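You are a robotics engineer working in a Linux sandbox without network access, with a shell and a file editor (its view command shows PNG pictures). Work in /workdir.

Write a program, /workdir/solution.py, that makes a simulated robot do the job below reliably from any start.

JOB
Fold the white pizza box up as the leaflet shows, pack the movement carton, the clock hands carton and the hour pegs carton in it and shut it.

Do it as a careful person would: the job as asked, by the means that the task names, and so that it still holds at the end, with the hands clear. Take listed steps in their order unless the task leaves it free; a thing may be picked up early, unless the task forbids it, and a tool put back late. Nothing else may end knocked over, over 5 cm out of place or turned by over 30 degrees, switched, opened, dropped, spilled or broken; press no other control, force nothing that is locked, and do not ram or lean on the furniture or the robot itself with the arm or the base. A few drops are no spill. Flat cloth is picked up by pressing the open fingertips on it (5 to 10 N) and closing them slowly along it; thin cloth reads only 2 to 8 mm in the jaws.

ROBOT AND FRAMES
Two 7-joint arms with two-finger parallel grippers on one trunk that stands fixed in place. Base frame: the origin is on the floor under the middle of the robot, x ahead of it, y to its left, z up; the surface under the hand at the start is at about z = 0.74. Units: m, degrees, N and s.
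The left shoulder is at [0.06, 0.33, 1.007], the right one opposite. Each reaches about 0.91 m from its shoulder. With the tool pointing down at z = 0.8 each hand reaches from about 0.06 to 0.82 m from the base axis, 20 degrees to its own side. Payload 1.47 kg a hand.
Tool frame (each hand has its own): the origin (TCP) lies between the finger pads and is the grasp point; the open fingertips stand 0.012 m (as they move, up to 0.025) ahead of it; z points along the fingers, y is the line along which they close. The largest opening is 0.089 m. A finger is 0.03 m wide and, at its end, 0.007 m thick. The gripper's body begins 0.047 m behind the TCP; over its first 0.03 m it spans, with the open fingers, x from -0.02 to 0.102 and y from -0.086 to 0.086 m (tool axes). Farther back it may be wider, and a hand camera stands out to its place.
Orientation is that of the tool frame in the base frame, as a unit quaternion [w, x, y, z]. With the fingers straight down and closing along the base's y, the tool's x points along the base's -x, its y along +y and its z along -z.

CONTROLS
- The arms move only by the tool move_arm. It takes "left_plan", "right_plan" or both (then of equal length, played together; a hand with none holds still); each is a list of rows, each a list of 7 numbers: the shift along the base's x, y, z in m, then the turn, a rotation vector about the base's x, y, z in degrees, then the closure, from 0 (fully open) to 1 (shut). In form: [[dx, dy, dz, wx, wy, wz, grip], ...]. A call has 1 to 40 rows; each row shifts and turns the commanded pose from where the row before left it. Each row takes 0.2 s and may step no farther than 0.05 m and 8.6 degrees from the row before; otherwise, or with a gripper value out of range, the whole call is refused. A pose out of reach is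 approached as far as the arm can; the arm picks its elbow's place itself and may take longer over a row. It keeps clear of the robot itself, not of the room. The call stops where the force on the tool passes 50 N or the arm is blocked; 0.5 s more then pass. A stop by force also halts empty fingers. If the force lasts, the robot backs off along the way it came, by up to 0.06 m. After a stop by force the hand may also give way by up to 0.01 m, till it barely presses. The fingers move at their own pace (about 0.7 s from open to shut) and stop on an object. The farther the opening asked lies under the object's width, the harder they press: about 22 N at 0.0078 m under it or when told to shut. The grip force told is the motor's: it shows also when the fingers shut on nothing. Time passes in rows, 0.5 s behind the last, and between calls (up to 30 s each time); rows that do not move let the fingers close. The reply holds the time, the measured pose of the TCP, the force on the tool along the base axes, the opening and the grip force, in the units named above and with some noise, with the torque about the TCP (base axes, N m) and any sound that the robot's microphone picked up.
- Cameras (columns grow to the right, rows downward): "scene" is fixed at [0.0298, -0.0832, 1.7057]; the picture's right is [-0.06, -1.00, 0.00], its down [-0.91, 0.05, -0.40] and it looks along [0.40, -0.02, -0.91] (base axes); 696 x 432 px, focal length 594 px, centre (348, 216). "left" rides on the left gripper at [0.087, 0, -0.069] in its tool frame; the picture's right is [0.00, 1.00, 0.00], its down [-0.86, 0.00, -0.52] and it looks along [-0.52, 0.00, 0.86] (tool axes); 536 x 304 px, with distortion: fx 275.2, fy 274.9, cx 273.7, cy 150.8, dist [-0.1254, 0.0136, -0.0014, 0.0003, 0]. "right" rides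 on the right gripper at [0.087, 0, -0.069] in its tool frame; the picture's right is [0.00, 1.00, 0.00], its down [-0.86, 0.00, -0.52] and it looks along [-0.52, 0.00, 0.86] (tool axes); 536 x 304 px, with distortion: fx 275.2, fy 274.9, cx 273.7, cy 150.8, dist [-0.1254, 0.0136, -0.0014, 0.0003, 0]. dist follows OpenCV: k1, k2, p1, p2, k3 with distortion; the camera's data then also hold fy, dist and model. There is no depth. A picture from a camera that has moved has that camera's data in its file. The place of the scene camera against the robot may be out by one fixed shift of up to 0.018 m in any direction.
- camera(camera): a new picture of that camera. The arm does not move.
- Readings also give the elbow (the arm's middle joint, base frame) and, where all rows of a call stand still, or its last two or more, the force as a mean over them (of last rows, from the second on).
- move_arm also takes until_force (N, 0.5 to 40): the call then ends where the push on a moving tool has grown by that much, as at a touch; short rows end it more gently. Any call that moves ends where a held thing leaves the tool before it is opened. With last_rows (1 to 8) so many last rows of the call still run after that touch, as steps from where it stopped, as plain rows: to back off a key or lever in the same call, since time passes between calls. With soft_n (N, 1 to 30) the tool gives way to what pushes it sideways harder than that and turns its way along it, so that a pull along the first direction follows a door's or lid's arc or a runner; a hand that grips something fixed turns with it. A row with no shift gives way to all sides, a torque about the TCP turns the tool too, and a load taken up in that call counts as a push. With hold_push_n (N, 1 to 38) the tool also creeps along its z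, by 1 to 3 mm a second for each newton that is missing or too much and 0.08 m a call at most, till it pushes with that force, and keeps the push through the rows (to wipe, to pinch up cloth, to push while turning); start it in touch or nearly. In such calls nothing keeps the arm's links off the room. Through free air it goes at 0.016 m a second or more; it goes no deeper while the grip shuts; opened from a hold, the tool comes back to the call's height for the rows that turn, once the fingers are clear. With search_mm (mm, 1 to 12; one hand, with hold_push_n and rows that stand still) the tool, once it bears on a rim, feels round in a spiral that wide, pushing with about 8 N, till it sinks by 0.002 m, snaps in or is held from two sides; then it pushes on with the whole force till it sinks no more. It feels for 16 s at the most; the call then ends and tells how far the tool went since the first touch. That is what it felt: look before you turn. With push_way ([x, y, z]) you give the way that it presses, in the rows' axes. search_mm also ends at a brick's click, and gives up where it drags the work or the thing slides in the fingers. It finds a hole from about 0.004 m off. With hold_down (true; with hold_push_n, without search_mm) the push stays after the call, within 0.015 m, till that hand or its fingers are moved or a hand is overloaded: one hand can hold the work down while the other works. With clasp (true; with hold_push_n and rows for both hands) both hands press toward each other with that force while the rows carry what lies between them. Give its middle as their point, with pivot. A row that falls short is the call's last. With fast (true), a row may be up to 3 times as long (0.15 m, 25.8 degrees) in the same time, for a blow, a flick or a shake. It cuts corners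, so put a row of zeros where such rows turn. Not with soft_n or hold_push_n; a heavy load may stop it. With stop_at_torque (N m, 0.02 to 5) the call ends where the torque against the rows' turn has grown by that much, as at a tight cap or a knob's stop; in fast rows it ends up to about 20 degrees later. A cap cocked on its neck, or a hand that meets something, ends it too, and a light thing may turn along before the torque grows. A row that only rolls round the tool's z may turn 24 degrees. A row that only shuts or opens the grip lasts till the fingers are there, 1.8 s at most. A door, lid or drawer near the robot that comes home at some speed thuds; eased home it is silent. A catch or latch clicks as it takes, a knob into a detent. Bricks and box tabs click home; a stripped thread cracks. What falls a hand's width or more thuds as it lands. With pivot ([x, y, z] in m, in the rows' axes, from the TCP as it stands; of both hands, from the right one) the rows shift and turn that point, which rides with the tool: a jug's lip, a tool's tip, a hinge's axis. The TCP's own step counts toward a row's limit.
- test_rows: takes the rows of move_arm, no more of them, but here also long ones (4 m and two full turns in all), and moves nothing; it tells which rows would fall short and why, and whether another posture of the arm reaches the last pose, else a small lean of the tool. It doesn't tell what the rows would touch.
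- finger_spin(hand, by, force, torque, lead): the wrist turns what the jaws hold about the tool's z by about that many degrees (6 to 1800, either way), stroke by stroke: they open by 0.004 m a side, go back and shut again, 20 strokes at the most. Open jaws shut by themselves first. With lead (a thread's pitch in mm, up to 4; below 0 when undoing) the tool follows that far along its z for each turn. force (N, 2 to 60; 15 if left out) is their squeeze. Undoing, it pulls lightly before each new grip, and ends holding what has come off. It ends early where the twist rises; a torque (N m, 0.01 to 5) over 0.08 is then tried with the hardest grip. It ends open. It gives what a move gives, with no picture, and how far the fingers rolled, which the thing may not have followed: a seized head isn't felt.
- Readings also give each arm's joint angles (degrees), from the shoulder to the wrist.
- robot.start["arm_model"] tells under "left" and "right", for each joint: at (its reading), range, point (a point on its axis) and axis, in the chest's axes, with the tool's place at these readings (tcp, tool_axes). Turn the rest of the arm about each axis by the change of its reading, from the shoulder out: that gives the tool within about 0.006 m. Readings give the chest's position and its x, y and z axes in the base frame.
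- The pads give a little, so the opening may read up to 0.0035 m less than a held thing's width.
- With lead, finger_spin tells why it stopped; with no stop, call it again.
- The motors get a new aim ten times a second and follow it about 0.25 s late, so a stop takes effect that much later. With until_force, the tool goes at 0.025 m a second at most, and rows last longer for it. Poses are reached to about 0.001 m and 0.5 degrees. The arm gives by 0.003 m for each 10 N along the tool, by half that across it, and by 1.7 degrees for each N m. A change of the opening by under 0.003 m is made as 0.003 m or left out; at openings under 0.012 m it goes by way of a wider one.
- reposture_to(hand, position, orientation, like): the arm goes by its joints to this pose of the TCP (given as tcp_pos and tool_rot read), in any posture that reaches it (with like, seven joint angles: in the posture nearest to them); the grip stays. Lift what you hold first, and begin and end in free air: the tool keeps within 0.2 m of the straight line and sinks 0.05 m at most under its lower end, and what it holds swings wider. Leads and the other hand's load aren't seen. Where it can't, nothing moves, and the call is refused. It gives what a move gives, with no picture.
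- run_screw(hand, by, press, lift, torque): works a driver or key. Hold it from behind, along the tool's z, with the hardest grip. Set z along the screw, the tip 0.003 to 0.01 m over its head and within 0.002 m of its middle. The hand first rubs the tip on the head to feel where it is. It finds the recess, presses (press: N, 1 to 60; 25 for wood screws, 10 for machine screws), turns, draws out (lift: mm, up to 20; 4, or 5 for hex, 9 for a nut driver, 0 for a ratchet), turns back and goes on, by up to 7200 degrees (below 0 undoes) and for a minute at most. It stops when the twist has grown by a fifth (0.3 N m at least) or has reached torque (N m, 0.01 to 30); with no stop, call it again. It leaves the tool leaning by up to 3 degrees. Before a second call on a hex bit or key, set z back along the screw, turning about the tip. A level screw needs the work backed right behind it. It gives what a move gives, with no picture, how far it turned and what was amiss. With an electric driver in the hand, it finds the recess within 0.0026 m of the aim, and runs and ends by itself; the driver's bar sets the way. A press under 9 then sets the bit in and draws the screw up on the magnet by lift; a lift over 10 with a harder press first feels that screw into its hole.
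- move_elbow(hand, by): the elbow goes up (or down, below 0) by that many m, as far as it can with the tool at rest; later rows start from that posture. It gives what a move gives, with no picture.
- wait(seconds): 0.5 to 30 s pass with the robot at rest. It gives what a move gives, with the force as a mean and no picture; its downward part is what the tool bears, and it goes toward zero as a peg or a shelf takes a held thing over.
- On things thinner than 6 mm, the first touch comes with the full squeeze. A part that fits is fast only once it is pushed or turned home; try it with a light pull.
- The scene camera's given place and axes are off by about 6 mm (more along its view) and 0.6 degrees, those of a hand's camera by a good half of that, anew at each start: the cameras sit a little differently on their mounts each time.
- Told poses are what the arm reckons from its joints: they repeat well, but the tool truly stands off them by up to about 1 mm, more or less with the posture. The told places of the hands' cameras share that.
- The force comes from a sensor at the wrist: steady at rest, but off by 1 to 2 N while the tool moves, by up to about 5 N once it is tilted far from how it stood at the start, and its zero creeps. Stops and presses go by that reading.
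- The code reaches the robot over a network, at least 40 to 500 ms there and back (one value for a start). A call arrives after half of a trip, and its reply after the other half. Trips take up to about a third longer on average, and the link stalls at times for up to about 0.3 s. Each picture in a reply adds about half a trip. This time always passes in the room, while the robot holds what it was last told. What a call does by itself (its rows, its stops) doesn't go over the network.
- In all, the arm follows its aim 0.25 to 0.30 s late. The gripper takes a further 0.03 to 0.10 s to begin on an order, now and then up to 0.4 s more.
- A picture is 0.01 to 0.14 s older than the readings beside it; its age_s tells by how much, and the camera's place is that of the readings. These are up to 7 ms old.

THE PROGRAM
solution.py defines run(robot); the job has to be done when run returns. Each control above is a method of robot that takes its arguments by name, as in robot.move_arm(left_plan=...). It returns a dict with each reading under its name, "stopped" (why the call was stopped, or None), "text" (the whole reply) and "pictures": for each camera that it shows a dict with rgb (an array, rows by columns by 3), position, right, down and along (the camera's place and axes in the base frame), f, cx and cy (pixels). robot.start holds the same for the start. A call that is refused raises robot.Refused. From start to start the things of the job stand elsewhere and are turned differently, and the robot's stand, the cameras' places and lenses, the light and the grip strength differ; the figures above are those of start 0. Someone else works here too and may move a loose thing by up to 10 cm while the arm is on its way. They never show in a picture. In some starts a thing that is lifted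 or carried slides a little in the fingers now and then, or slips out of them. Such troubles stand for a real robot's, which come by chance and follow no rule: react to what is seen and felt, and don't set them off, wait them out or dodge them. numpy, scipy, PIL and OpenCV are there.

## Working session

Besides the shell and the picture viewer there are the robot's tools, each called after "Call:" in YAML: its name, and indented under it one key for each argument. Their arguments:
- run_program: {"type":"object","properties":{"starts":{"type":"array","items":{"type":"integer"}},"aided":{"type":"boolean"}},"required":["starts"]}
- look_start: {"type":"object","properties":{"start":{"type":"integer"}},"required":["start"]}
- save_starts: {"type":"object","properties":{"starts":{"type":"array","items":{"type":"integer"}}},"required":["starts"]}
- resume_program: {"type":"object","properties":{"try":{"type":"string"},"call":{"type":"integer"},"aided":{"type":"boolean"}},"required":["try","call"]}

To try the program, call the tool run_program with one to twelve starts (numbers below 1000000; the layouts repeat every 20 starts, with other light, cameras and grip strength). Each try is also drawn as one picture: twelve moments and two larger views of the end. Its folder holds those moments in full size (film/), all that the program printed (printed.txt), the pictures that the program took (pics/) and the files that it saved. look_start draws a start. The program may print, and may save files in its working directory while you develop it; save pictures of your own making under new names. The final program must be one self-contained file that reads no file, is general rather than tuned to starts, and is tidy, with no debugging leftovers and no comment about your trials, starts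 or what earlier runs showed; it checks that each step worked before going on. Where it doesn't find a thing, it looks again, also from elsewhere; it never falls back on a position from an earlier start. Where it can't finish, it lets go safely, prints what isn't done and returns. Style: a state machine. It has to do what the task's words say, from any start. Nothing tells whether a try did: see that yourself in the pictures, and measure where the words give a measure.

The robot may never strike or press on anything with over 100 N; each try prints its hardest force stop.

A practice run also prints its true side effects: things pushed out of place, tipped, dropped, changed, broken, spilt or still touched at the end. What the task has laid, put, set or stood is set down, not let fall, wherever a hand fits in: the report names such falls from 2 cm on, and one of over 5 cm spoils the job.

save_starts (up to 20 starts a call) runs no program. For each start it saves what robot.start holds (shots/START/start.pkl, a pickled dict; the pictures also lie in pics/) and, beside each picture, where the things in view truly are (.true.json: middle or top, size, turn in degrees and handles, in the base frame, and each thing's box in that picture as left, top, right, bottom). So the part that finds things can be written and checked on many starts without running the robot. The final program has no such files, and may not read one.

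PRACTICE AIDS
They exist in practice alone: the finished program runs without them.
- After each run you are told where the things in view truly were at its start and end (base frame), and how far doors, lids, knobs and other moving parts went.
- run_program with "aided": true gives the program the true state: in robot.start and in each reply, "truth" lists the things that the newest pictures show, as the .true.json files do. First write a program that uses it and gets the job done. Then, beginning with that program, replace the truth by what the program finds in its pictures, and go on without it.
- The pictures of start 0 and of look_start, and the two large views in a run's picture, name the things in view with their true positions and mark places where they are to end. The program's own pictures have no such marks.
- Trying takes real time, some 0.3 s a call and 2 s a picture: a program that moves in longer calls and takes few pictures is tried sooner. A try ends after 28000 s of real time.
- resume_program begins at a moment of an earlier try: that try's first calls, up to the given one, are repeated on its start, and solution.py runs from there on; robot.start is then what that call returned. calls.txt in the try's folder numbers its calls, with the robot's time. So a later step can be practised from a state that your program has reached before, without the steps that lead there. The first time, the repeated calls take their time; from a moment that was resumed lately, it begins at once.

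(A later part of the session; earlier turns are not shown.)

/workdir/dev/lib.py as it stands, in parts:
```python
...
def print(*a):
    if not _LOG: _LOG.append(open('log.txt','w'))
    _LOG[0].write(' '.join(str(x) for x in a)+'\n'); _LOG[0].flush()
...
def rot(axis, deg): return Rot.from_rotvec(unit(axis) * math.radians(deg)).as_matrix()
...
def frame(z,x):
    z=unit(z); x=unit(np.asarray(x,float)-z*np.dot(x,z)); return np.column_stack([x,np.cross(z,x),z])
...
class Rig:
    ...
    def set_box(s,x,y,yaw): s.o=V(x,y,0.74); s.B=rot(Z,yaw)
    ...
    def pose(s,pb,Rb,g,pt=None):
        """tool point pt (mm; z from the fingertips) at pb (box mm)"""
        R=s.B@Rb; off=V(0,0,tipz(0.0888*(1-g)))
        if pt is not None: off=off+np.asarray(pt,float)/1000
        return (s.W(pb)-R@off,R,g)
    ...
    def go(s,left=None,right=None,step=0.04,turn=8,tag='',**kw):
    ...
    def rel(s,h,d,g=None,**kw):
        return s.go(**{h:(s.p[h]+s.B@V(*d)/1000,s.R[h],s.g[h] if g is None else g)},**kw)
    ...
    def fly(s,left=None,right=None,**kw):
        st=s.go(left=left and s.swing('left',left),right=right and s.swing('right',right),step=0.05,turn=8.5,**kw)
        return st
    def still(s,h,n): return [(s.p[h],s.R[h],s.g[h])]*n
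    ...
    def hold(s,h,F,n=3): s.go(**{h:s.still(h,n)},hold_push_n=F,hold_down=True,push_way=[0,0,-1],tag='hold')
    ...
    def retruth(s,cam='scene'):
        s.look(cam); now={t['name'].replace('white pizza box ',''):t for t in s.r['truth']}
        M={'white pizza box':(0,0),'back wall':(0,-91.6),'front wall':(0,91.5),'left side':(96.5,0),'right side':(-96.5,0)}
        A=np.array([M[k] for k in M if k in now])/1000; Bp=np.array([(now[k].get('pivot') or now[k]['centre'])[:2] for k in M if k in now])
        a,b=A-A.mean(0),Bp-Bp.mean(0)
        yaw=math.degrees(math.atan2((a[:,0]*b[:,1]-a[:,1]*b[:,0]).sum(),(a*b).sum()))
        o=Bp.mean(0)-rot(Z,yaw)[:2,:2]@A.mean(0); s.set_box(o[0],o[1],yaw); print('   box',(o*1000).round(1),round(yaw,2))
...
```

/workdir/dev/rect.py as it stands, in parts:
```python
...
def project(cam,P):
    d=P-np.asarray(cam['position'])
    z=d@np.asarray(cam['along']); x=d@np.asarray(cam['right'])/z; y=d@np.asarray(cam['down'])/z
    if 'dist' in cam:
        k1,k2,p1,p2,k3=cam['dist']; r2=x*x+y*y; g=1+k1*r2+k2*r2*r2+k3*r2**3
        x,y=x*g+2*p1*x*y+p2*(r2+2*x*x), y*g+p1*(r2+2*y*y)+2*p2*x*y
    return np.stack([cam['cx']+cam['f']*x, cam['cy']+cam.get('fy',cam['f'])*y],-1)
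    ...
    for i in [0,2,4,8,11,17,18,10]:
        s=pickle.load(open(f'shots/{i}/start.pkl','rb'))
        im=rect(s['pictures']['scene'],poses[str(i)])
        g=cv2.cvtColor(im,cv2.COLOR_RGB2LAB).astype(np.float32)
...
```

```bash
cd /workdir; cat > dev/top.py <<'EOF'
import sys; sys.path.insert(0,'dev')
from rect import *
res=0.003
xs=np.arange(1.0,0.0,-res); ys=np.arange(0.55,-0.8,-res)
yy,xx=np.meshgrid(ys,xs); P=np.stack([xx,yy,xx*0+0.74],-1)
tiles=[]
for i in range(20):
    s=pickle.load(open(f'shots/{i}/start.pkl','rb')); cam=s['pictures']['scene']
    m=project(cam,P).astype(np.float32); m[((P-cam['position'])@cam['along'])<0.05]=-10
    im=cv2.remap(cam['rgb'],m[...,0],m[...,1],cv2.INTER_LINEAR)[...,::-1].copy()
    im=np.clip(im*(110/np.median(im[im.sum(2)>0])),0,255).astype(np.uint8)
    for x in np.arange(0.2,0.81,0.1): cv2.line(im,(0,int((1-x)/res)),(12,int((1-x)/res)),(0,255,255),1); cv2.putText(im,f'{x:.1f}',(12,int((1-x)/res)+4),0,0.35,(0,255,255))
    for x in np.arange(0.2,0.81,0.1):
        for y in np.arange(-0.6,0.41,0.2): cv2.circle(im,(int((0.55-y)/res),int((1-x)/res)),1,(0,0,255) if abs(y)<1e-6 else (255,0,0),-1)
    cv2.putText(im,str(i),(400,25),0,0.8,(0,255,0),2); tiles.append(im)
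cv2.imwrite('v/a.png',np.vstack([np.hstack(tiles[r*4:r*4+4]) for r in range(5)]))
EOF
python3 dev/top.py
```

```text
(no output)
```

View /workdir/v/a.png

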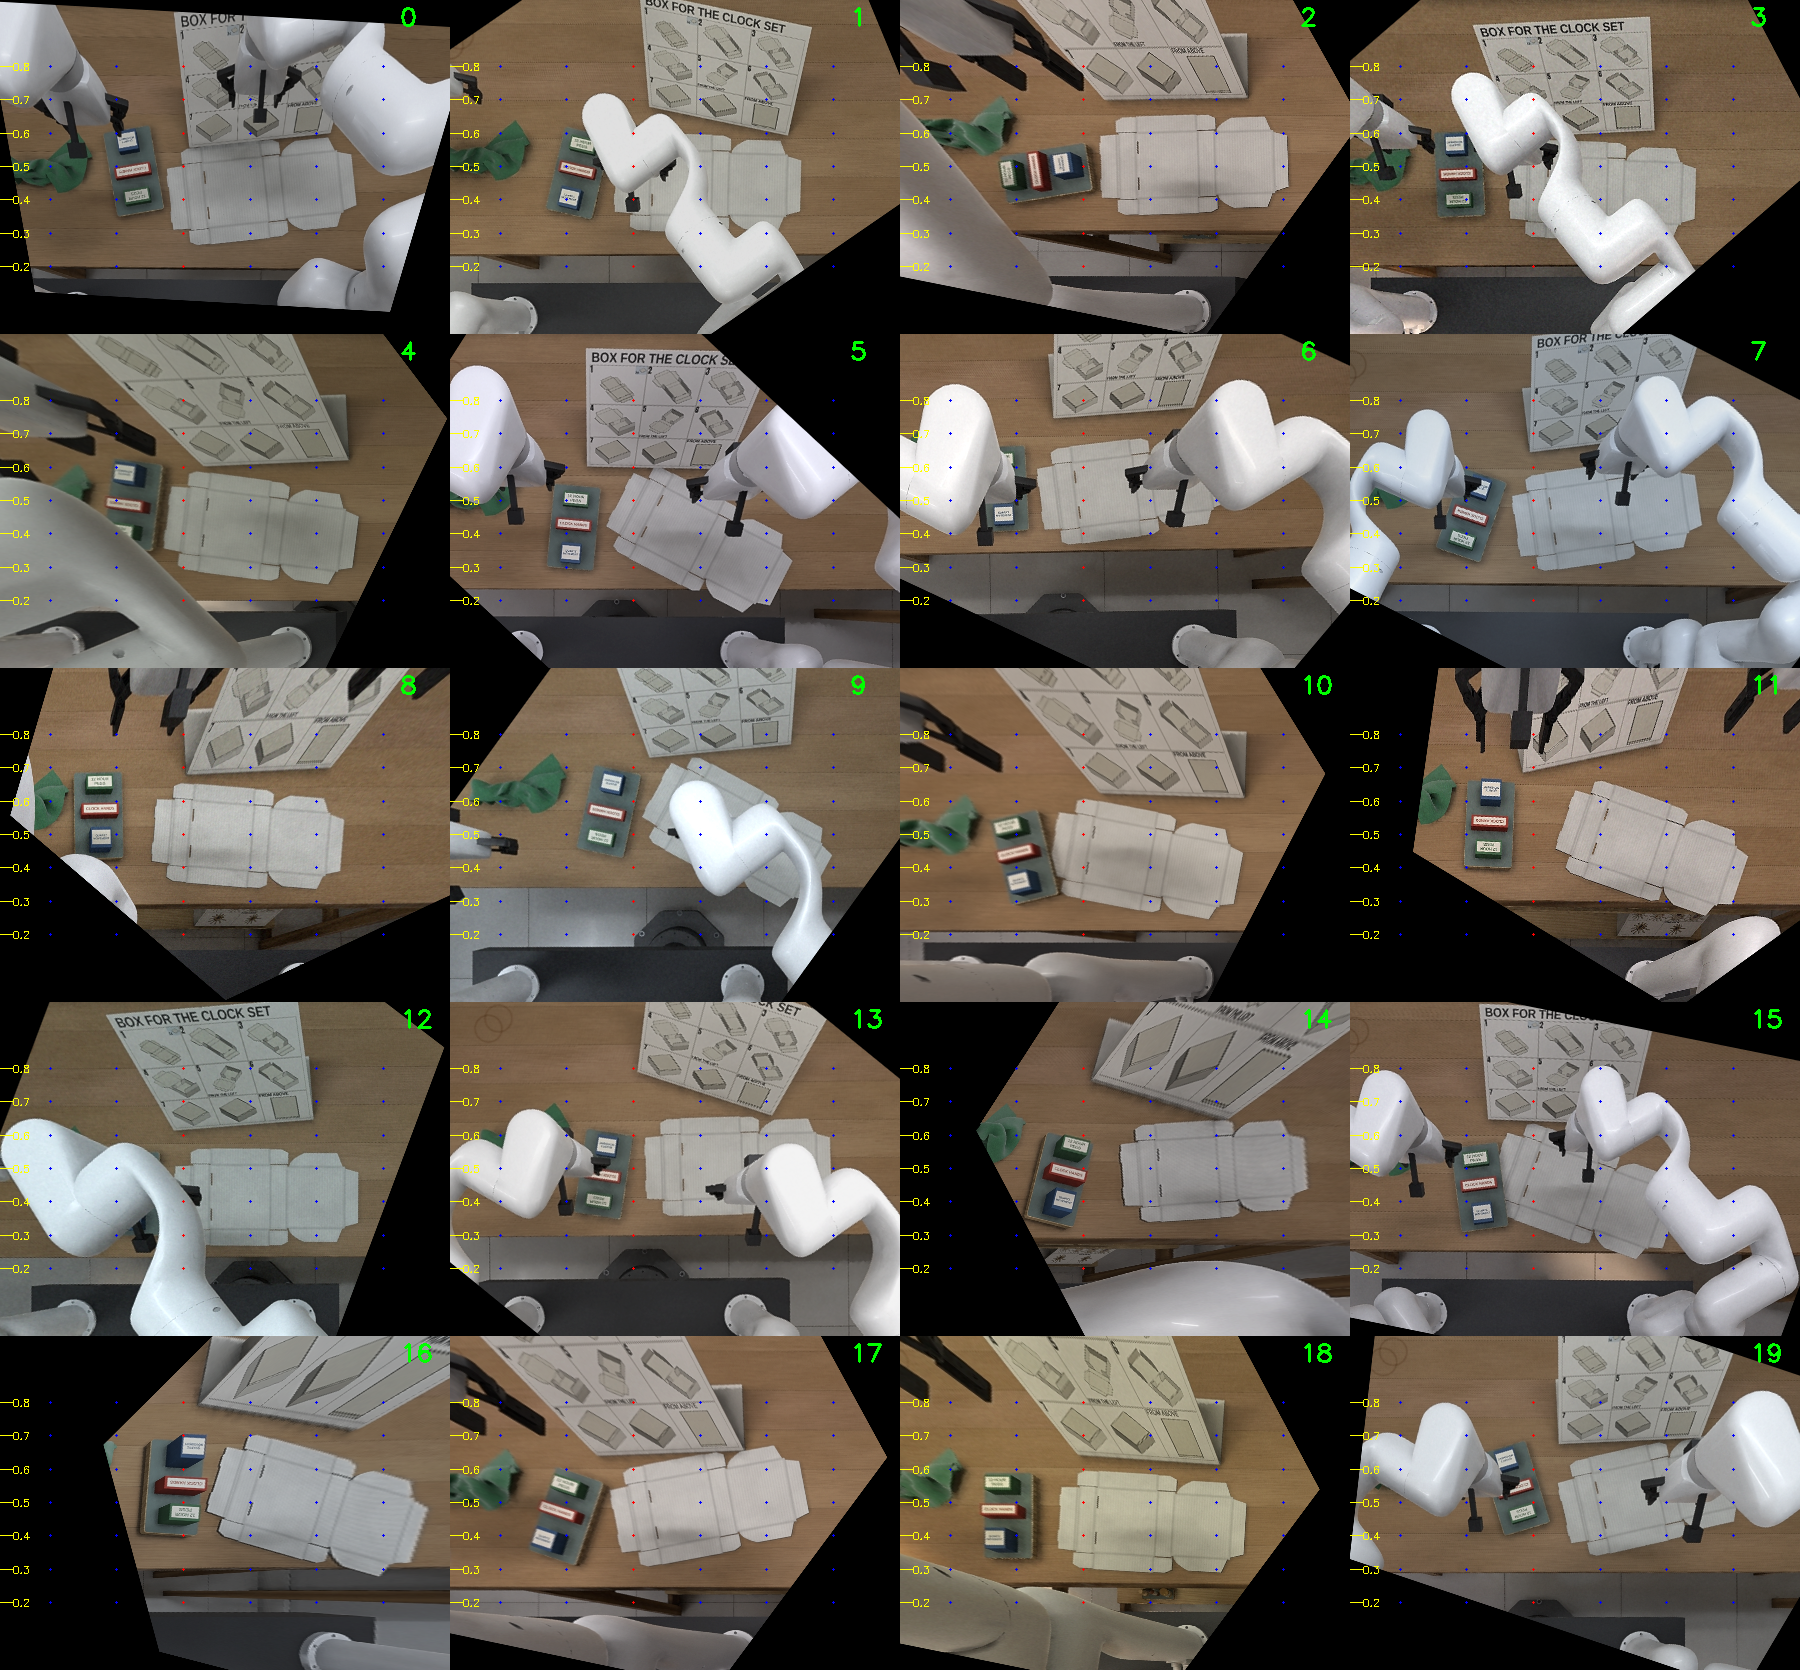

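```bash
cd /workdir; ls; ls dev runs; cat dev/lib.py
```

```text
dev
pics
runs
shots
solution.py
start0
v
dev:
base.py
e1.py
geo0.py
last.sh
lib.py
mk.sh
poses.json
rect.py
top.py

runs:
002_start0
003_start0
004_start0
005_start0
006_start0
007_start0
008_start0
009_start0
010_start0
011_start0
012_start0
013_start0
014_start0
import numpy as np, cv2, math, time
from scipy.spatial.transform import Rotation as Rot
np.set_printoptions(precision=1, suppress=True, linewidth=200)
X,Y,Z=np.eye(3)
_LOG=[]
def print(*a):
    if not _LOG: _LOG.append(open('log.txt','w'))
    _LOG[0].write(' '.join(str(x) for x in a)+'\n'); _LOG[0].flush()
def q2R(q): return Rot.from_quat([q[1], q[2], q[3], q[0]]).as_matrix()
def R2q(R):
    q = Rot.from_matrix(R).as_quat(); return [float(q[3]), float(q[0]), float(q[1]), float(q[2])]
def unit(a): a=np.asarray(a,float); return a/np.linalg.norm(a)
def rot(axis, deg): return Rot.from_rotvec(unit(axis) * math.radians(deg)).as_matrix()
def rv(R): return np.degrees(Rot.from_matrix(R).as_rotvec())
def frame(z,x):
    z=unit(z); x=unit(np.asarray(x,float)-z*np.dot(x,z)); return np.column_stack([x,np.cross(z,x),z])
DOWN = np.diag([-1.0, 1.0, -1.0])
def tipz(w):
    y=w/2+0.026-0.035
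    return 0.059098+math.sqrt(0.055**2-y*y)+0.061-0.15
def V(*a): return np.array(a,float)
def rodr(a,th):
    K=np.array([[0,-a[2],a[1]],[a[2],0,-a[0]],[-a[1],a[0],0]]); return np.eye(3)+math.sin(th)*K+(1-math.cos(th))*K@K
class Kin:
    def __init__(s,m,chest):
        s.at=np.radians(m['at']); s.lim=np.radians(m['range']); s.pt=np.array(m['point'])+chest
        s.ax=np.array([unit(a) for a in m['axis']]); s.tcp=np.array(m['tcp'])+chest
        A=np.array(m['tool_axes']).T; u,_,vt=np.linalg.svd(A); s.Rt=u@vt
    def fk(s,q):
        R=np.eye(3); t=np.zeros(3); P=[];A=[]
        for i in range(7):
            P.append(R@s.pt[i]+t); A.append(R@s.ax[i])
            Q=rodr(s.ax[i],q[i]-s.at[i]); t=R@(s.pt[i]-Q@s.pt[i])+t; R=R@Q
        return R@s.tcp+t,R@s.Rt,np.array(P),np.array(A)
    def ik(s,p,R,q,n=60,pull=0.3):
        q=np.array(q,float)
        for it in range(n):
            p0,R0,P,A=s.fk(q)
            e=np.r_[p-p0,0.3*np.radians(rv(R@R0.T))]
            J=np.vstack([np.cross(A,p0-P).T,0.3*A.T])
            Ji=J.T@np.linalg.inv(J@J.T+1e-4*np.eye(6))
            pref=np.zeros(7); pref[2]=-q[2]*pull*(it<n-8)
            dq=Ji@e+(np.eye(7)-Ji@J)@pref
            q+=dq*min(1,0.3/(np.abs(dq).max()+1e-9))
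        q[6]=(q[6]+np.pi)%(2*np.pi)-np.pi
        return q,np.linalg.norm(e)
    def solve(s,p,R):
        d=p-s.pt[0]; q=np.radians([s.ax[0][2]*np.degrees(np.arctan2(d[1],d[0])),0,0,0,0,0,0])
        q[1:]=np.radians([10,0,70,0,60,0])
        q[6]=np.radians(rv(R@s.fk(q)[1].T)@s.fk(q)[3][6])
        return s.ik(p,R,q)
class Rig:
    def __init__(s,robot):
        s.robot=robot; s.r=robot.start; s.n=0
        s.p={};s.R={};s.g={}
        for h in ('left','right'):
            s.sync(h); s.g[h]=float(np.clip(1-s.r[h+'_width']/0.0888,0,1))
        s.T={}; s.note(); s.kin={h:Kin(robot.start['arm_model'][h],np.array(robot.start['chest position'])) for h in ('left','right')}
        s.o=None
    def note(s):
        for t in s.r.get('truth',[]) or []: s.T[t['name'].replace('white pizza box ','')]=t
    def set_box(s,x,y,yaw): s.o=V(x,y,0.74); s.B=rot(Z,yaw)
    def box_truth(s):
        s.r=s.robot.camera(camera='scene'); s.n+=1; s.note()
        b=s.T['white pizza box']; yaw=b['yaw']+180
        now={t['name'].replace('white pizza box ',''):t for t in s.r['truth']}
        for n,sg in (('back wall',-1),('front wall',1)):
            pass
        s.set_box(b['centre'][0],b['centre'][1],yaw)
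    def sync(s,h): s.p[h]=np.array(s.r[h+'_tcp_pos']); s.R[h]=q2R(s.r[h+'_tool_rot'])
    def W(s,pb): return s.o+s.B@(np.asarray(pb,float)/1000)
    def toB(s,p): return (np.asarray(p)-s.o)@s.B*1000
    def pose(s,pb,Rb,g,pt=None):
        """tool point pt (mm; z from the fingertips) at pb (box mm)"""
        R=s.B@Rb; off=V(0,0,tipz(0.0888*(1-g)))
        if pt is not None: off=off+np.asarray(pt,float)/1000
        return (s.W(pb)-R@off,R,g)
    def tip(s,h,pt=(0,0,0)):
        R=q2R(s.r[h+'_tool_rot'])
        return s.toB(np.array(s.r[h+'_tcp_pos'])+R@(V(0,0,tipz(s.r[h+'_width']))+V(*pt)/1000))
    def force(s,h): return np.array(s.r[h+'_force'])@s.B
    def rows(s,h,poses,step,turn):
        p,R=s.p[h],s.R[h]; out=[]
        for (p1,R1,g) in poses:
            d=p1-p; w=rv(R1@R.T)
            n=int(max(1,np.ceil(max(np.linalg.norm(d)/step,np.linalg.norm(w)/turn)-1e-6)))
            out+=[[*map(float,d/n),*map(float,w/n),float(g)] for _ in range(n)]
            p,R=p1,R1
        return out
    def go(s,left=None,right=None,step=0.04,turn=8,tag='',**kw):
        plan={}
        for h,ps in (('left',left),('right',right)):
            if ps is None: continue
            if isinstance(ps,tuple): ps=[ps]
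            plan[h]=(s.rows(h,ps,step,turn),ps[-1])
        n=max(len(v[0]) for v in plan.values())
        for h,(rows,last) in plan.items(): rows+=[[0,0,0,0,0,0,rows[-1][6]]]*(n-len(rows))
        for i in range(0,n,40):
            s.r=s.robot.move_arm(**{h+'_plan':v[0][i:i+40] for h,v in plan.items()},**kw); s.n+=1
            if s.r['stopped']: break
        for h,(rows,last) in plan.items():
            s.g[h]=last[2]
            if s.r['stopped'] or kw: s.sync(h)
            else: s.p[h],s.R[h]=last[0],last[1]
        s.note()
        s.log(tag,plan)
        return s.r['stopped']
    def log(s,tag,hands=('left','right')):
        t=f"[{s.n}] {s.r['time']:.1f} {tag}"
        for h in hands:
            e=(np.array(s.r[h+'_tcp_pos'])-s.p[h])@s.B*1000
            t+=f" | {h[0]} tip{s.tip(h)} err{e} rot{np.linalg.norm(rv(q2R(s.r[h+'_tool_rot'])@s.R[h].T)):.1f} F{s.force(h)} w{s.r[h+'_width']*1000:.1f}"
        if s.r['stopped']: t+=' STOP '+(str(s.r['stopped'])[:130] if 'as was asked' not in s.r['stopped'] else 'touch')
        for k in s.r:
            if 'sound' in k or 'heard' in k or 'reach' in k: t+=f' {k}={s.r[k]}'
        print(t)
    def rel(s,h,d,g=None,**kw):
        return s.go(**{h:(s.p[h]+s.B@V(*d)/1000,s.R[h],s.g[h] if g is None else g)},**kw)
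    def look(s,cam='scene',tag=''):
        s.r={**s.r,**s.robot.camera(camera=cam)}; s.n+=1; s.note()
        now={t['name'].replace('white pizza box ',''):t for t in s.r.get('truth',[])}
        b=now.get('white pizza box')
        print(f"[{s.n}] look {cam} {tag}", (b['centre'],b['yaw'],b['tilt']) if b else None, {''.join(w[0] for w in k.split()) if k!='lid' else k:t['now'] for k,t in now.items() if 'now' in t and abs(t['now'])>0.5})
        return s.r['pictures'][cam]
    def wait(s,t=0.5,tag='wait',hands=('left','right')):
        s.r=s.robot.wait(seconds=t); s.n+=1; s.log(tag,hands)
    def swing(s,h,pose):
        """poses that lead to pose, rolling the way that the wrist allows"""
        p1,R1,g=pose; p0,R0=s.p[h],s.R[h]
        q1,e=s.kin[h].solve(p1,R1); q0=np.radians(s.r[h+'_joint angles'])
        k=s.kin[h]; sg=np.sign(k.ax[6]@k.Rt[:,2])
        want=np.degrees(q1[6]-q0[6])*sg
        ax=np.cross(R0[:,2],R1[:,2]); an=math.degrees(math.atan2(np.linalg.norm(ax),R0[:,2]@R1[:,2]))
        ax=ax if an>1e-3 else X
        D=(rot(ax,an)@R0).T@R1; tw=math.degrees(math.atan2(D[1,0],D[0,0]))
        tw+=360*round((want-tw)/360)
        n=int(max(1,np.ceil(max(np.linalg.norm(p1-p0)/0.045,math.hypot(an,tw)/8))))
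        if e>0.001: print('   swing',h,'q',np.degrees(q1),round(e,4),'twist',round(tw))
        return [(p0+(p1-p0)*i/n,rot(ax,an*i/n)@R0@rot(Z,tw*i/n),g) for i in range(1,n+1)]
    def fly(s,left=None,right=None,**kw):
        st=s.go(left=left and s.swing('left',left),right=right and s.swing('right',right),step=0.05,turn=8.5,**kw)
        return st
    def still(s,h,n): return [(s.p[h],s.R[h],s.g[h])]*n
    def way(s,d): return list(map(float,s.B@unit(d)))
    def hold(s,h,F,n=3): s.go(**{h:s.still(h,n)},hold_push_n=F,hold_down=True,push_way=[0,0,-1],tag='hold')
    def off(s,h,d,**kw):
        s.rel(h,d,**kw); s.sync(h)
    def retruth(s,cam='scene'):
        s.look(cam); now={t['name'].replace('white pizza box ',''):t for t in s.r['truth']}
        M={'white pizza box':(0,0),'back wall':(0,-91.6),'front wall':(0,91.5),'left side':(96.5,0),'right side':(-96.5,0)}
        A=np.array([M[k] for k in M if k in now])/1000; Bp=np.array([(now[k].get('pivot') or now[k]['centre'])[:2] for k in M if k in now])
        a,b=A-A.mean(0),Bp-Bp.mean(0)
        yaw=math.degrees(math.atan2((a[:,0]*b[:,1]-a[:,1]*b[:,0]).sum(),(a*b).sum()))
        o=Bp.mean(0)-rot(Z,yaw)[:2,:2]@A.mean(0); s.set_box(o[0],o[1],yaw); print('   box',(o*1000).round(1),round(yaw,2))
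    def about(s,h,pt,Rb,d=(0,0,0),n=1):
        """n poses that turn the commanded pose by Rb (box axes) about tool point pt and shift it by d"""
        p,R=s.p[h],s.R[h]; off=V(0,0,tipz(0.0888*(1-s.g[h])))+V(*pt)/1000; c=p+R@off; w=s.B@rv(Rb); out=[]
        for i in range(1,n+1):
            Q=Rot.from_rotvec(np.radians(w*i/n)).as_matrix()@R
            out.append((c+s.B@V(*d)/1000*i/n-Q@off,Q,s.g[h]))
        return out
```

```bash
cd /workdir; cat dev/e1.py; cat dev/mk.sh dev/last.sh; cat dev/rect.py; cat dev/poses.json
```

```text
def run(robot):
    g=Rig(robot); g.retruth()
    g.g['left']=0
    gr=0.3; w=88.8*(1-gr)/2+3.5
    R=rot(Z,-4)@frame(-Z,X); A=(15,-w,0); B=(15,w,0)   # tool y = -v ; A is at +v
    def rep(): print('     A',g.tip('right',A),'B',g.tip('right',B),'T',g.r['right_ft_torque'])
    g.fly(right=g.pose((-152,55,30),R,gr,A))
    g.go(right=g.pose((-149,55,4),R,gr,A))
    g.rel('right',(0,0,-15),until_force=2,step=0.002,tag='touch table'); rep()
    kw=dict(hold_push_n=10,push_way=g.way(X))
    g.go(right=g.still('right',4),tag='press',**kw); rep()
    g.go(right=g.about('right',B,rot(X,5),(1,0,2),3),tag='roll',**kw); rep(); g.look()
    g.go(right=g.about('right',A,rot(Z,7),(0,0,0),3),tag='twist',**kw); rep(); g.look()
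    for i in range(11):
        g.go(right=g.about('right',B,rot(Y,-2),(1+0.5*i,0,4),2),tag='up',**kw); rep(); g.look()
        if g.force('right')[0]>-1: break
    g.off('right',(-30,0,0),step=0.004); g.look()
#!/bin/bash
cd /workdir; cat dev/lib.py "$@" > solution.py
#!/bin/bash
cd /workdir; d=$(ls -d runs/* | tail -1); echo $d; date; cat $(find $d -name log.txt) | cut -c1-${1:-220}
import json,numpy as np,cv2,pickle
def project(cam,P):
    d=P-np.asarray(cam['position'])
    z=d@np.asarray(cam['along']); x=d@np.asarray(cam['right'])/z; y=d@np.asarray(cam['down'])/z
    if 'dist' in cam:
        k1,k2,p1,p2,k3=cam['dist']; r2=x*x+y*y; g=1+k1*r2+k2*r2*r2+k3*r2**3
        x,y=x*g+2*p1*x*y+p2*(r2+2*x*x), y*g+p1*(r2+2*y*y)+2*p2*x*y
    return np.stack([cam['cx']+cam['f']*x, cam['cy']+cam.get('fy',cam['f'])*y],-1)
def rect(cam,pose,res=0.0005,z=0.743,U=(-0.17,0.17),V=(0.23,-0.39)):
    # picture: columns = -v , rows = -u
    v=np.arange(V[0],V[1],-res); u=np.arange(U[1],U[0],-res)
    vv,uu=np.meshgrid(v,u); a=np.radians(pose[2])
    P=np.stack([pose[0]+uu*np.cos(a)-vv*np.sin(a),pose[1]+uu*np.sin(a)+vv*np.cos(a),uu*0+z],-1)
    m=project(cam,P).astype(np.float32)
    return cv2.remap(cam['rgb'],m[...,0],m[...,1],cv2.INTER_CUBIC)
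if __name__=='__main__':
    poses=json.load(open('dev/poses.json'))
    ref=None;acc=[]
    for i in [0,2,4,8,11,17,18,10]:
        s=pickle.load(open(f'shots/{i}/start.pkl','rb'))
        im=rect(s['pictures']['scene'],poses[str(i)])
        g=cv2.cvtColor(im,cv2.COLOR_RGB2LAB).astype(np.float32)
        f=im[...,2].astype(np.float32); f/=f[300:400,300:500].mean()
        fb=cv2.GaussianBlur(f,(0,0),3)
        if ref is None: ref=fb; acc.append(f); continue
        W=np.eye(2,3,dtype=np.float32)
        mask=np.zeros(f.shape,np.uint8); mask[60:,:]=255
        _,W=cv2.findTransformECC(cv2.GaussianBlur(ref,(0,0),8),cv2.GaussianBlur(fb,(0,0),8),W,cv2.MOTION_TRANSLATION,(3,200,1e-6),mask,1)
        _,W=cv2.findTransformECC(ref,fb,W,cv2.MOTION_AFFINE,(3,200,1e-6),mask,1)
        print(i,W.round(3).tolist())
        acc.append(cv2.warpAffine(f,W,f.shape[::-1],flags=cv2.INTER_LINEAR|cv2.WARP_INVERSE_MAP))
    m=np.median(acc,0)
    out=cv2.cvtColor(np.clip(m*200,0,255).astype(np.uint8),cv2.COLOR_GRAY2BGR)
    cv2.imwrite('v/a.png',out)
{"0": [0.423, -0.136, 6.461810062498777], "1": [0.459, -0.158, -1.5795784413267593], "2": [0.492, -0.262, 1.9556937652190884], "3": [0.421, -0.148, -1.9561629971152357], "4": [0.416, -0.17, -7.375449531547306], "5": [0.43, -0.136, -27.066827652350383], "6": [0.524, -0.078, 6.167183151238089], "7": [0.448, -0.137, 8.641124499827109], "8": [0.497, -0.107, -5.0322007759193434], "9": [0.546, -0.247, -28.32663743282664], "10": [0.416, -0.118, -10.830368130802352], "11": [0.477, -0.269, -18.21076707657977], "12": [0.428, -0.166, -0.6551484159517428], "13": [0.504, -0.232, 1.4895802319302225], "14": [0.498, -0.304, 4.085653104296584], "15": [0.448, -0.061, -19.497734388152455], "16": [0.485, -0.228, -16.674650187742618], "17": [0.472, -0.173, 10.632026188065952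], "18": [0.429, -0.141, -2.9844830618848124], "19": [0.515, -0.295, 12.623102430368581]}
```

View /workdir/start0/pics/000_scene.png

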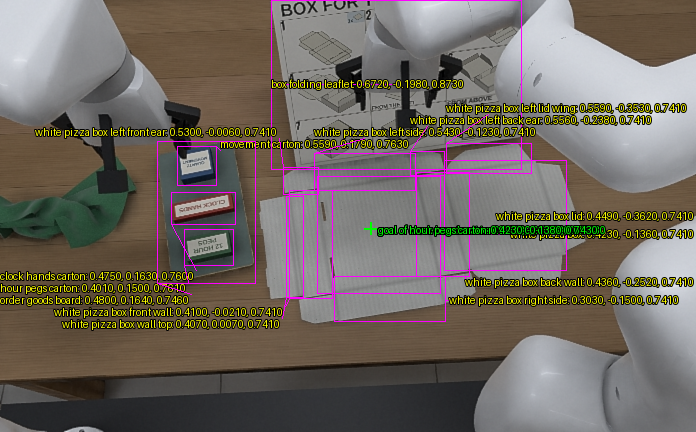

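```bash
cd /workdir; python - <<'E'
import json,numpy as np,pickle
P=json.load(open('dev/poses.json'))
for i in range(20):
    T={}
    for c in ('scene','left','right'):
        d=json.load(open(f'shots/{i}/pics/000_{c}.true.json'))
        d=d if isinstance(d,list) else d.get('things',d)
        for t in d: T[t['name']]=t
    if i==0:
        print([k for k in T if 'pizza' not in k]); print(T['box folding leaflet']); print(T['white pizza box']); print(T['white pizza box lid'])
    s=f"{i:2d} box {P[str(i)][0]:.3f} {P[str(i)][1]:.3f} {P[str(i)][2]:5.1f}"
    for k,t in T.items():
        if 'pizza' in k or 'carton' in k: continue
        c=t.get('centre') or t.get('top')
        s+=f" | {k[:9]} {c[0]:.3f} {c[1]:.3f} {t.get('yaw')}"
    print(s)
s=pickle.load(open('shots/0/start.pkl','rb'))
print(s['arm_model']['right'])
E
```

```text
['movement carton', 'clock hands carton', 'hour pegs carton', 'box folding leaflet', 'order goods board']
{'name': 'box folding leaflet', 'centre': [0.672, -0.198, 0.873], 'size': [0.42, 0.193, 0.265], 'yaw': -84.0, 'tilt': 0, 'foot_top_z': [0.74, 1.005], 'box': [23, 95, 485, 320]}
{'name': 'white pizza box', 'centre': [0.423, -0.136, 0.741], 'size': [0.193, 0.183, 0.003], 'yaw': -174.0, 'tilt': 0, 'foot_top_z': [0.74, 0.743], 'box': [205, -33, 401, 73]}
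{'name': 'white pizza box lid', 'centre': [0.449, -0.362, 0.741], 'moves': 'turns', 'axis': [-0.99, -0.11, 0.0], 'pivot': [0.439, -0.276, 0.741], 'now': 0.0, 'shut_open': [90.0, 0.0], 'box': [4, -32, 188, 96]}
 0 box 0.423 -0.136   6.5 | box foldi 0.672 -0.198 -84.0 | order goo 0.480 0.164 100.0
 1 box 0.459 -0.158  -1.6 | green clo 0.532 0.429 None | order goo 0.486 0.144 -103.0
 2 box 0.492 -0.262   2.0 | order goo 0.460 0.080 9.0
 3 box 0.421 -0.148  -2.0 | order goo 0.466 0.194 92.0 | box foldi 0.683 -0.167 -87.0
 4 box 0.416 -0.170  -7.4 | box foldi 0.696 -0.288 -87.0 | order goo 0.474 0.111 83.0
 5 box 0.430 -0.136 -27.1 | order goo 0.432 0.175 -95.0
 6 box 0.524 -0.078   6.2 | order goo 0.533 0.225 -88.0
 7 box 0.448 -0.137   8.6 | order goo 0.448 0.190 72.0
 8 box 0.497 -0.107  -5.0 | order goo 0.551 0.253 -89.0 | green clo 0.582 0.479 None
 9 box 0.546 -0.247 -28.3 | order goo 0.572 0.062 78.0
10 box 0.416 -0.118 -10.8 | box foldi 0.686 -0.278 -92.0
11 box 0.477 -0.269 -18.2 | order goo 0.513 0.140 88.0
12 box 0.428 -0.166  -0.7 | order goo 0.438 0.140 -90.0 | green clo 0.532 0.429 None
13 box 0.504 -0.232   1.5 | order goo 0.481 0.088 81.0 | green clo 0.582 0.329 None
14 box 0.498 -0.304   4.1 | order goo 0.460 0.088 -104.0
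15 box 0.448 -0.061 -19.5 | box foldi 0.727 -0.063 -92.0
16 box 0.485 -0.228 -16.7 | order goo 0.513 0.087 86.0
17 box 0.472 -0.173  10.6 | order goo 0.446 0.148 -109.0 | green clo 0.532 0.429 None
18 box 0.429 -0.141  -3.0 | order goo 0.438 0.190 -90.0 | box foldi 0.708 -0.217 -93.0
19 box 0.515 -0.295  12.6 | order goo 0.543 0.040 107.0 | green clo 0.582 0.329 None
{'at': [-21.56, 9.01, 43.5, 107.03, -6.77, 66.53, -155.75], 'range': [[-175.0, 175.0], [-116.0, 118.0], [-175.0, 175.0], [-3.0, 181.0], [-175.0, 175.0], [-95.0, 178.0], [-175.0, 175.0]], 'point': [[0.06, -0.33, 0.0], [0.06, -0.33, 0.0], [0.1027, -0.3469, 0.2894], [0.1509, -0.3271, 0.2834], [0.469, -0.1936, 0.2178], [0.469, -0.1936, 0.2178], [0.5384, -0.1624, 0.1208]], 'axis': [[0.0, 0.0, 1.0], [0.3675, 0.93, 0.0], [0.1456, -0.0575, 0.9877], [-0.3656, 0.9245, 0.1078], [0.8363, 0.3771, -0.3979], [-0.4112, 0.9115, -0.0004], [0.0005, -0.0002, -1.0]], 'slides': [False, False, False, False, False, False, False], 'tcp': [0.5384, -0.1624, -0.029], 'tool_axes': [[-1.0, -0.0005, -0.0005], [-0.0005, 1.0, -0.0002], [0.0005, -0.0002, -1.0]]}
```

```bash
cd /workdir; cat runs/014_start0/log.txt 2>/dev/null | cut -c1-200 | head -70 || true; ls runs/014_start0 runs/014_start0/*/ | head -60
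```

```text
[1] look scene  ([0.399, -0.143, 0.741], -173.0, 0) {}
   box [ 399.2 -143. ] 7.16
[2] 27.0  | r tip[-169.3   21.6   30.2] err[ 0.1 -0.   0.2] rot0.3 F[-0.4  0.1  0.3] w61.9
[3] 28.1  | r tip[-166.9   21.6    3.7] err[-0.5  0.1 -0.3] rot0.2 F[-0.1  0.1  0. ] w61.9
[4] 29.6 touch table | r tip[-166.2   21.9    0.1] err[0. 0. 0.] rot0.0 F[0.2 0.1 0.5] w61.9 STOP touch
     A [-148.8   55.3    0.1] B [-153.6  -13.7    0.1] T [-0.02, 0.02, -0.01]
[5] 31.1 press | r tip[-160.1   21.     0.3] err[0. 0. 0.] rot0.0 F[-8.1 -0.7  3.6] w61.9
     A [-143.    54.6    0.1] B [-147.2  -14.5    0.3] T [0.02, 0.06, 0.19]
[6] 32.3 roll | r tip[-158.4   20.4    3.8] err[0. 0. 0.] rot0.0 F[-4.9  0.8 -2. ] w61.6
     A [-141.2   53.8    6.2] B [-145.6  -15.     0.8] T [-0.12, 0.12, 0.18]
[7] look scene  ([0.403, -0.145, 0.741], -173.0, 0) {'rs': 6.5}
[8] 33.7 twist | r tip[-154.3   17.1    3.3] err[0. 0. 0.] rot0.0 F[-8.6 -0.9  0. ] w61.9
     A [-140.8   52.2    5.9] B [-137.8  -16.7    0.1] T [-0.13, 0.19, -0.32]
[9] look scene  ([0.407, -0.145, 0.741], -172.0, 0) {'rs': 5.5}
[10] 34.8 up | r tip[-153.1   17.2    5.3] err[0. 0. 0.] rot0.0 F[-9.5 -2.1 -2. ] w62.4
     A [-139.5   52.2    8.1] B [-136.8  -16.7    2.8] T [-0.04, 0.16, -0.37]
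[11] look scene  ([0.407, -0.145, 0.741], -172.0, 0) {'rs': 8.3}
[12] 36.0 up | r tip[-151.2   16.6    8.8] err[0. 0. 0.] rot0.0 F[-7.8 -1.9 -2.7] w62.4
     A [-137.7   51.6   12.2] B [-134.8  -17.2    6.7] T [-0.07, 0.14, -0.34]
[13] look scene  ([0.408, -0.145, 0.741], -172.0, 0) {'rs': 13.1}
[14] 37.1 up | r tip[-149.7   16.4   12.1] err[0. 0. 0.] rot0.0 F[-10.6  -2.7  -2.7] w62.4
     A [-136.4   51.4   15.9] B [-133.2  -17.5   10.6] T [-0.05, 0.15, -0.43]
[15] look scene  ([0.409, -0.145, 0.741], -172.0, 0) {'rs': 17.7}
[16] 38.3 up | r tip[-147.2   16.2   16.3] err[0. 0. 0.] rot0.0 F[-10.1  -2.3  -1.4] w62.4
     A [-134.    51.2   20.7] B [-130.7  -17.7   15.4] T [-0.03, 0.13, -0.4]
[17] look scene  ([0.41, -0.145, 0.741], -172.0, 0) {'rs': 23.5}
[18] 39.4 up | r tip[-145.1   16.1   19.9] err[0. 0. 0.] rot0.0 F[-7.7 -2.6 -2.1] w62.4
     A [-132.2   51.2   24.5] B [-128.4  -17.7   19.8] T [-0.08, 0.11, -0.34]
[19] look scene  ([0.41, -0.145, 0.741], -172.0, 0) {'rs': 29.3}
[20] 40.6 up | r tip[-142.    16.1   23.8] err[0. 0. 0.] rot0.0 F[-11.9  -2.2   2. ] w62.7
     A [-129.2   51.2   28.8] B [-125.3  -17.7   24.4] T [-0.14, 0.07, -0.46]
[21] look scene  ([0.41, -0.145, 0.741], -172.0, 0) {'rs': 36.0}
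[22] 41.8 up | r tip[-137.7   17.9   27.3] err[0. 0. 0.] rot0.0 F[-6.6 -0.9 -1.3] w62.4
     A [-125.2   53.    33. ] B [-121.   -15.9   28.4] T [-0.07, -0.01, -0.27]
[23] look scene  ([0.41, -0.145, 0.741], -172.0, 0) {'rs': 43.7}
[24] 42.9 up | r tip[-138.6   17.3   26.8] err[0. 0. 0.] rot0.0 F[-3.   0.7 -2. ] w61.6 STOP stopped in row 2 (right hand): the arm was blocked (arm near the robot's body); the commanded pose is now t
     A [-126.    52.4   32.3] B [-122.   -16.5   27.9] T [0.04, 0.0, -0.1]
[25] look scene  ([0.41, -0.145, 0.741], -172.0, 0) {'rs': 41.8}
[26] 43.8 up | r tip[-139.4   17.5   26. ] err[0. 0. 0.] rot0.0 F[-2.3  0.9 -2.1] w61.6 STOP stopped in row 2 (right hand): the arm was blocked (arm near the robot's body); the commanded pose is now t
     A [-126.7   52.5   31.7] B [-122.8  -16.4   26.9] T [0.01, 0.04, -0.1]
[27] look scene  ([0.41, -0.145, 0.741], -172.0, 0) {'rs': 40.4}
[28] 44.7 up | r tip[-139.9   17.6   25.6] err[0. 0. 0.] rot0.0 F[-2.2  0.4 -2.3] w61.6 STOP stopped in row 2 (right hand): the arm was blocked (arm near the robot's body); the commanded pose is now t
     A [-127.1   52.6   31.3] B [-123.4  -16.3   26.4] T [0.02, -0.01, -0.09]
[29] look scene  ([0.41, -0.145, 0.741], -172.0, 0) {'rs': 39.4}
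[30] 45.7 up | r tip[-140.1   17.5   25.2] err[0. 0. 0.] rot0.0 F[-3.1  0.7 -1.7] w61.6 STOP stopped in row 2 (right hand): the arm was blocked (arm near the robot's body); the commanded pose is now t
     A [-127.3   52.5   30.8] B [-123.7  -16.4   26.1] T [-0.01, -0.02, -0.1]
[31] look scene  ([0.41, -0.145, 0.741], -172.0, 0) {'rs': 39.0}
[32] 48.7  | r tip[-169.7   17.2   25.7] err[ 0.3 -0.3  0.5] rot0.3 F[-0.3  0.3 -0.3] w61.9
[33] look scene  ([0.41, -0.145, 0.741], -172.0, 0) {'rs': 19.1}
runs/014_start0:
calls.txt
film
film.png
log.txt
pics
printed.txt
solution.py

runs/014_start0/film/:
00_24s.png
01_24s.png
02_30s.png
03_34s.png
04_36s.png
05_37s.png
06_40s.png
07_41s.png
08_43s.png
09_45s.png
10_46s.png
11_49s.png

runs/014_start0/pics/:
022_scene.json
022_scene.png
023_scene.json
023_scene.png
030_scene.json
030_scene.png
032_scene.json
032_scene.png
034_scene.json
034_scene.png
036_scene.json
036_scene.png
038_scene.json
038_scene.png
040_scene.json
040_scene.png
042_scene.json
042_scene.png
044_scene.json
044_scene.png
046_scene.json
046_scene.png
048_scene.json
048_scene.png
050_scene.json
050_scene.png
052_scene.json
052_scene.png
054_scene.json
054_scene.png
056_scene.json
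056_scene.png
```

```bash
cd /workdir; cat > dev/ops.py <<'E'
def drag(g,h,goal,camera,at=(0,0),F=10):
    """drag the blank so that its frame comes to goal (x,y,yaw); tool x along camera (box axes)"""
    R=frame(-Z,camera)
    g.fly(**{h:g.pose((*at,40),R,0)})
    g.go(**{h:g.pose((*at,8),R,0)})
    g.rel(h,(0,0,-15),until_force=3,step=0.003,tag='touch')
    g.go(**{h:g.still(h,2)},hold_push_n=F,tag='press')
    z=g.p[h][2]; g.set_box(*goal); p,Rw,_=g.pose((*at,3),R,0); p[2]=z
    g.go(**{h:(p,Rw,0)},hold_push_n=F,step=0.012,turn=4,tag='drag')
def hold_on(g,h,at,camera,F=28,fly=True):
    R=frame(-Z,camera)
    if fly: g.fly(**{h:g.pose((*at,70),R,0)})
    g.go(**{h:g.pose((*at,7),R,0)})
    g.rel(h,(0,0,-15),until_force=3,step=0.003,tag='touch')
    g.hold(h,F)
def scoop_frame(e,cam,phi,twist=0,roll=0):
    b=np.cross(Z,e)
    return rot(Z,twist)@rot(e,roll)@rot(b,phi)@frame(-Z,cam)
E
cat > dev/e2.py <<'E'
def run(robot):
    g=Rig(robot); g.retruth()
    g.fly(left=g.pose((-150,200,230),frame(-Z,-Y),0.49))
    drag(g,'right',(0.365,-0.165,4),X,at=(40,0))
    g.hold('right',28); g.retruth('right'); g.retruth()
E
dev/mk.sh dev/ops.py dev/e2.py
```

```text
(no output)
```

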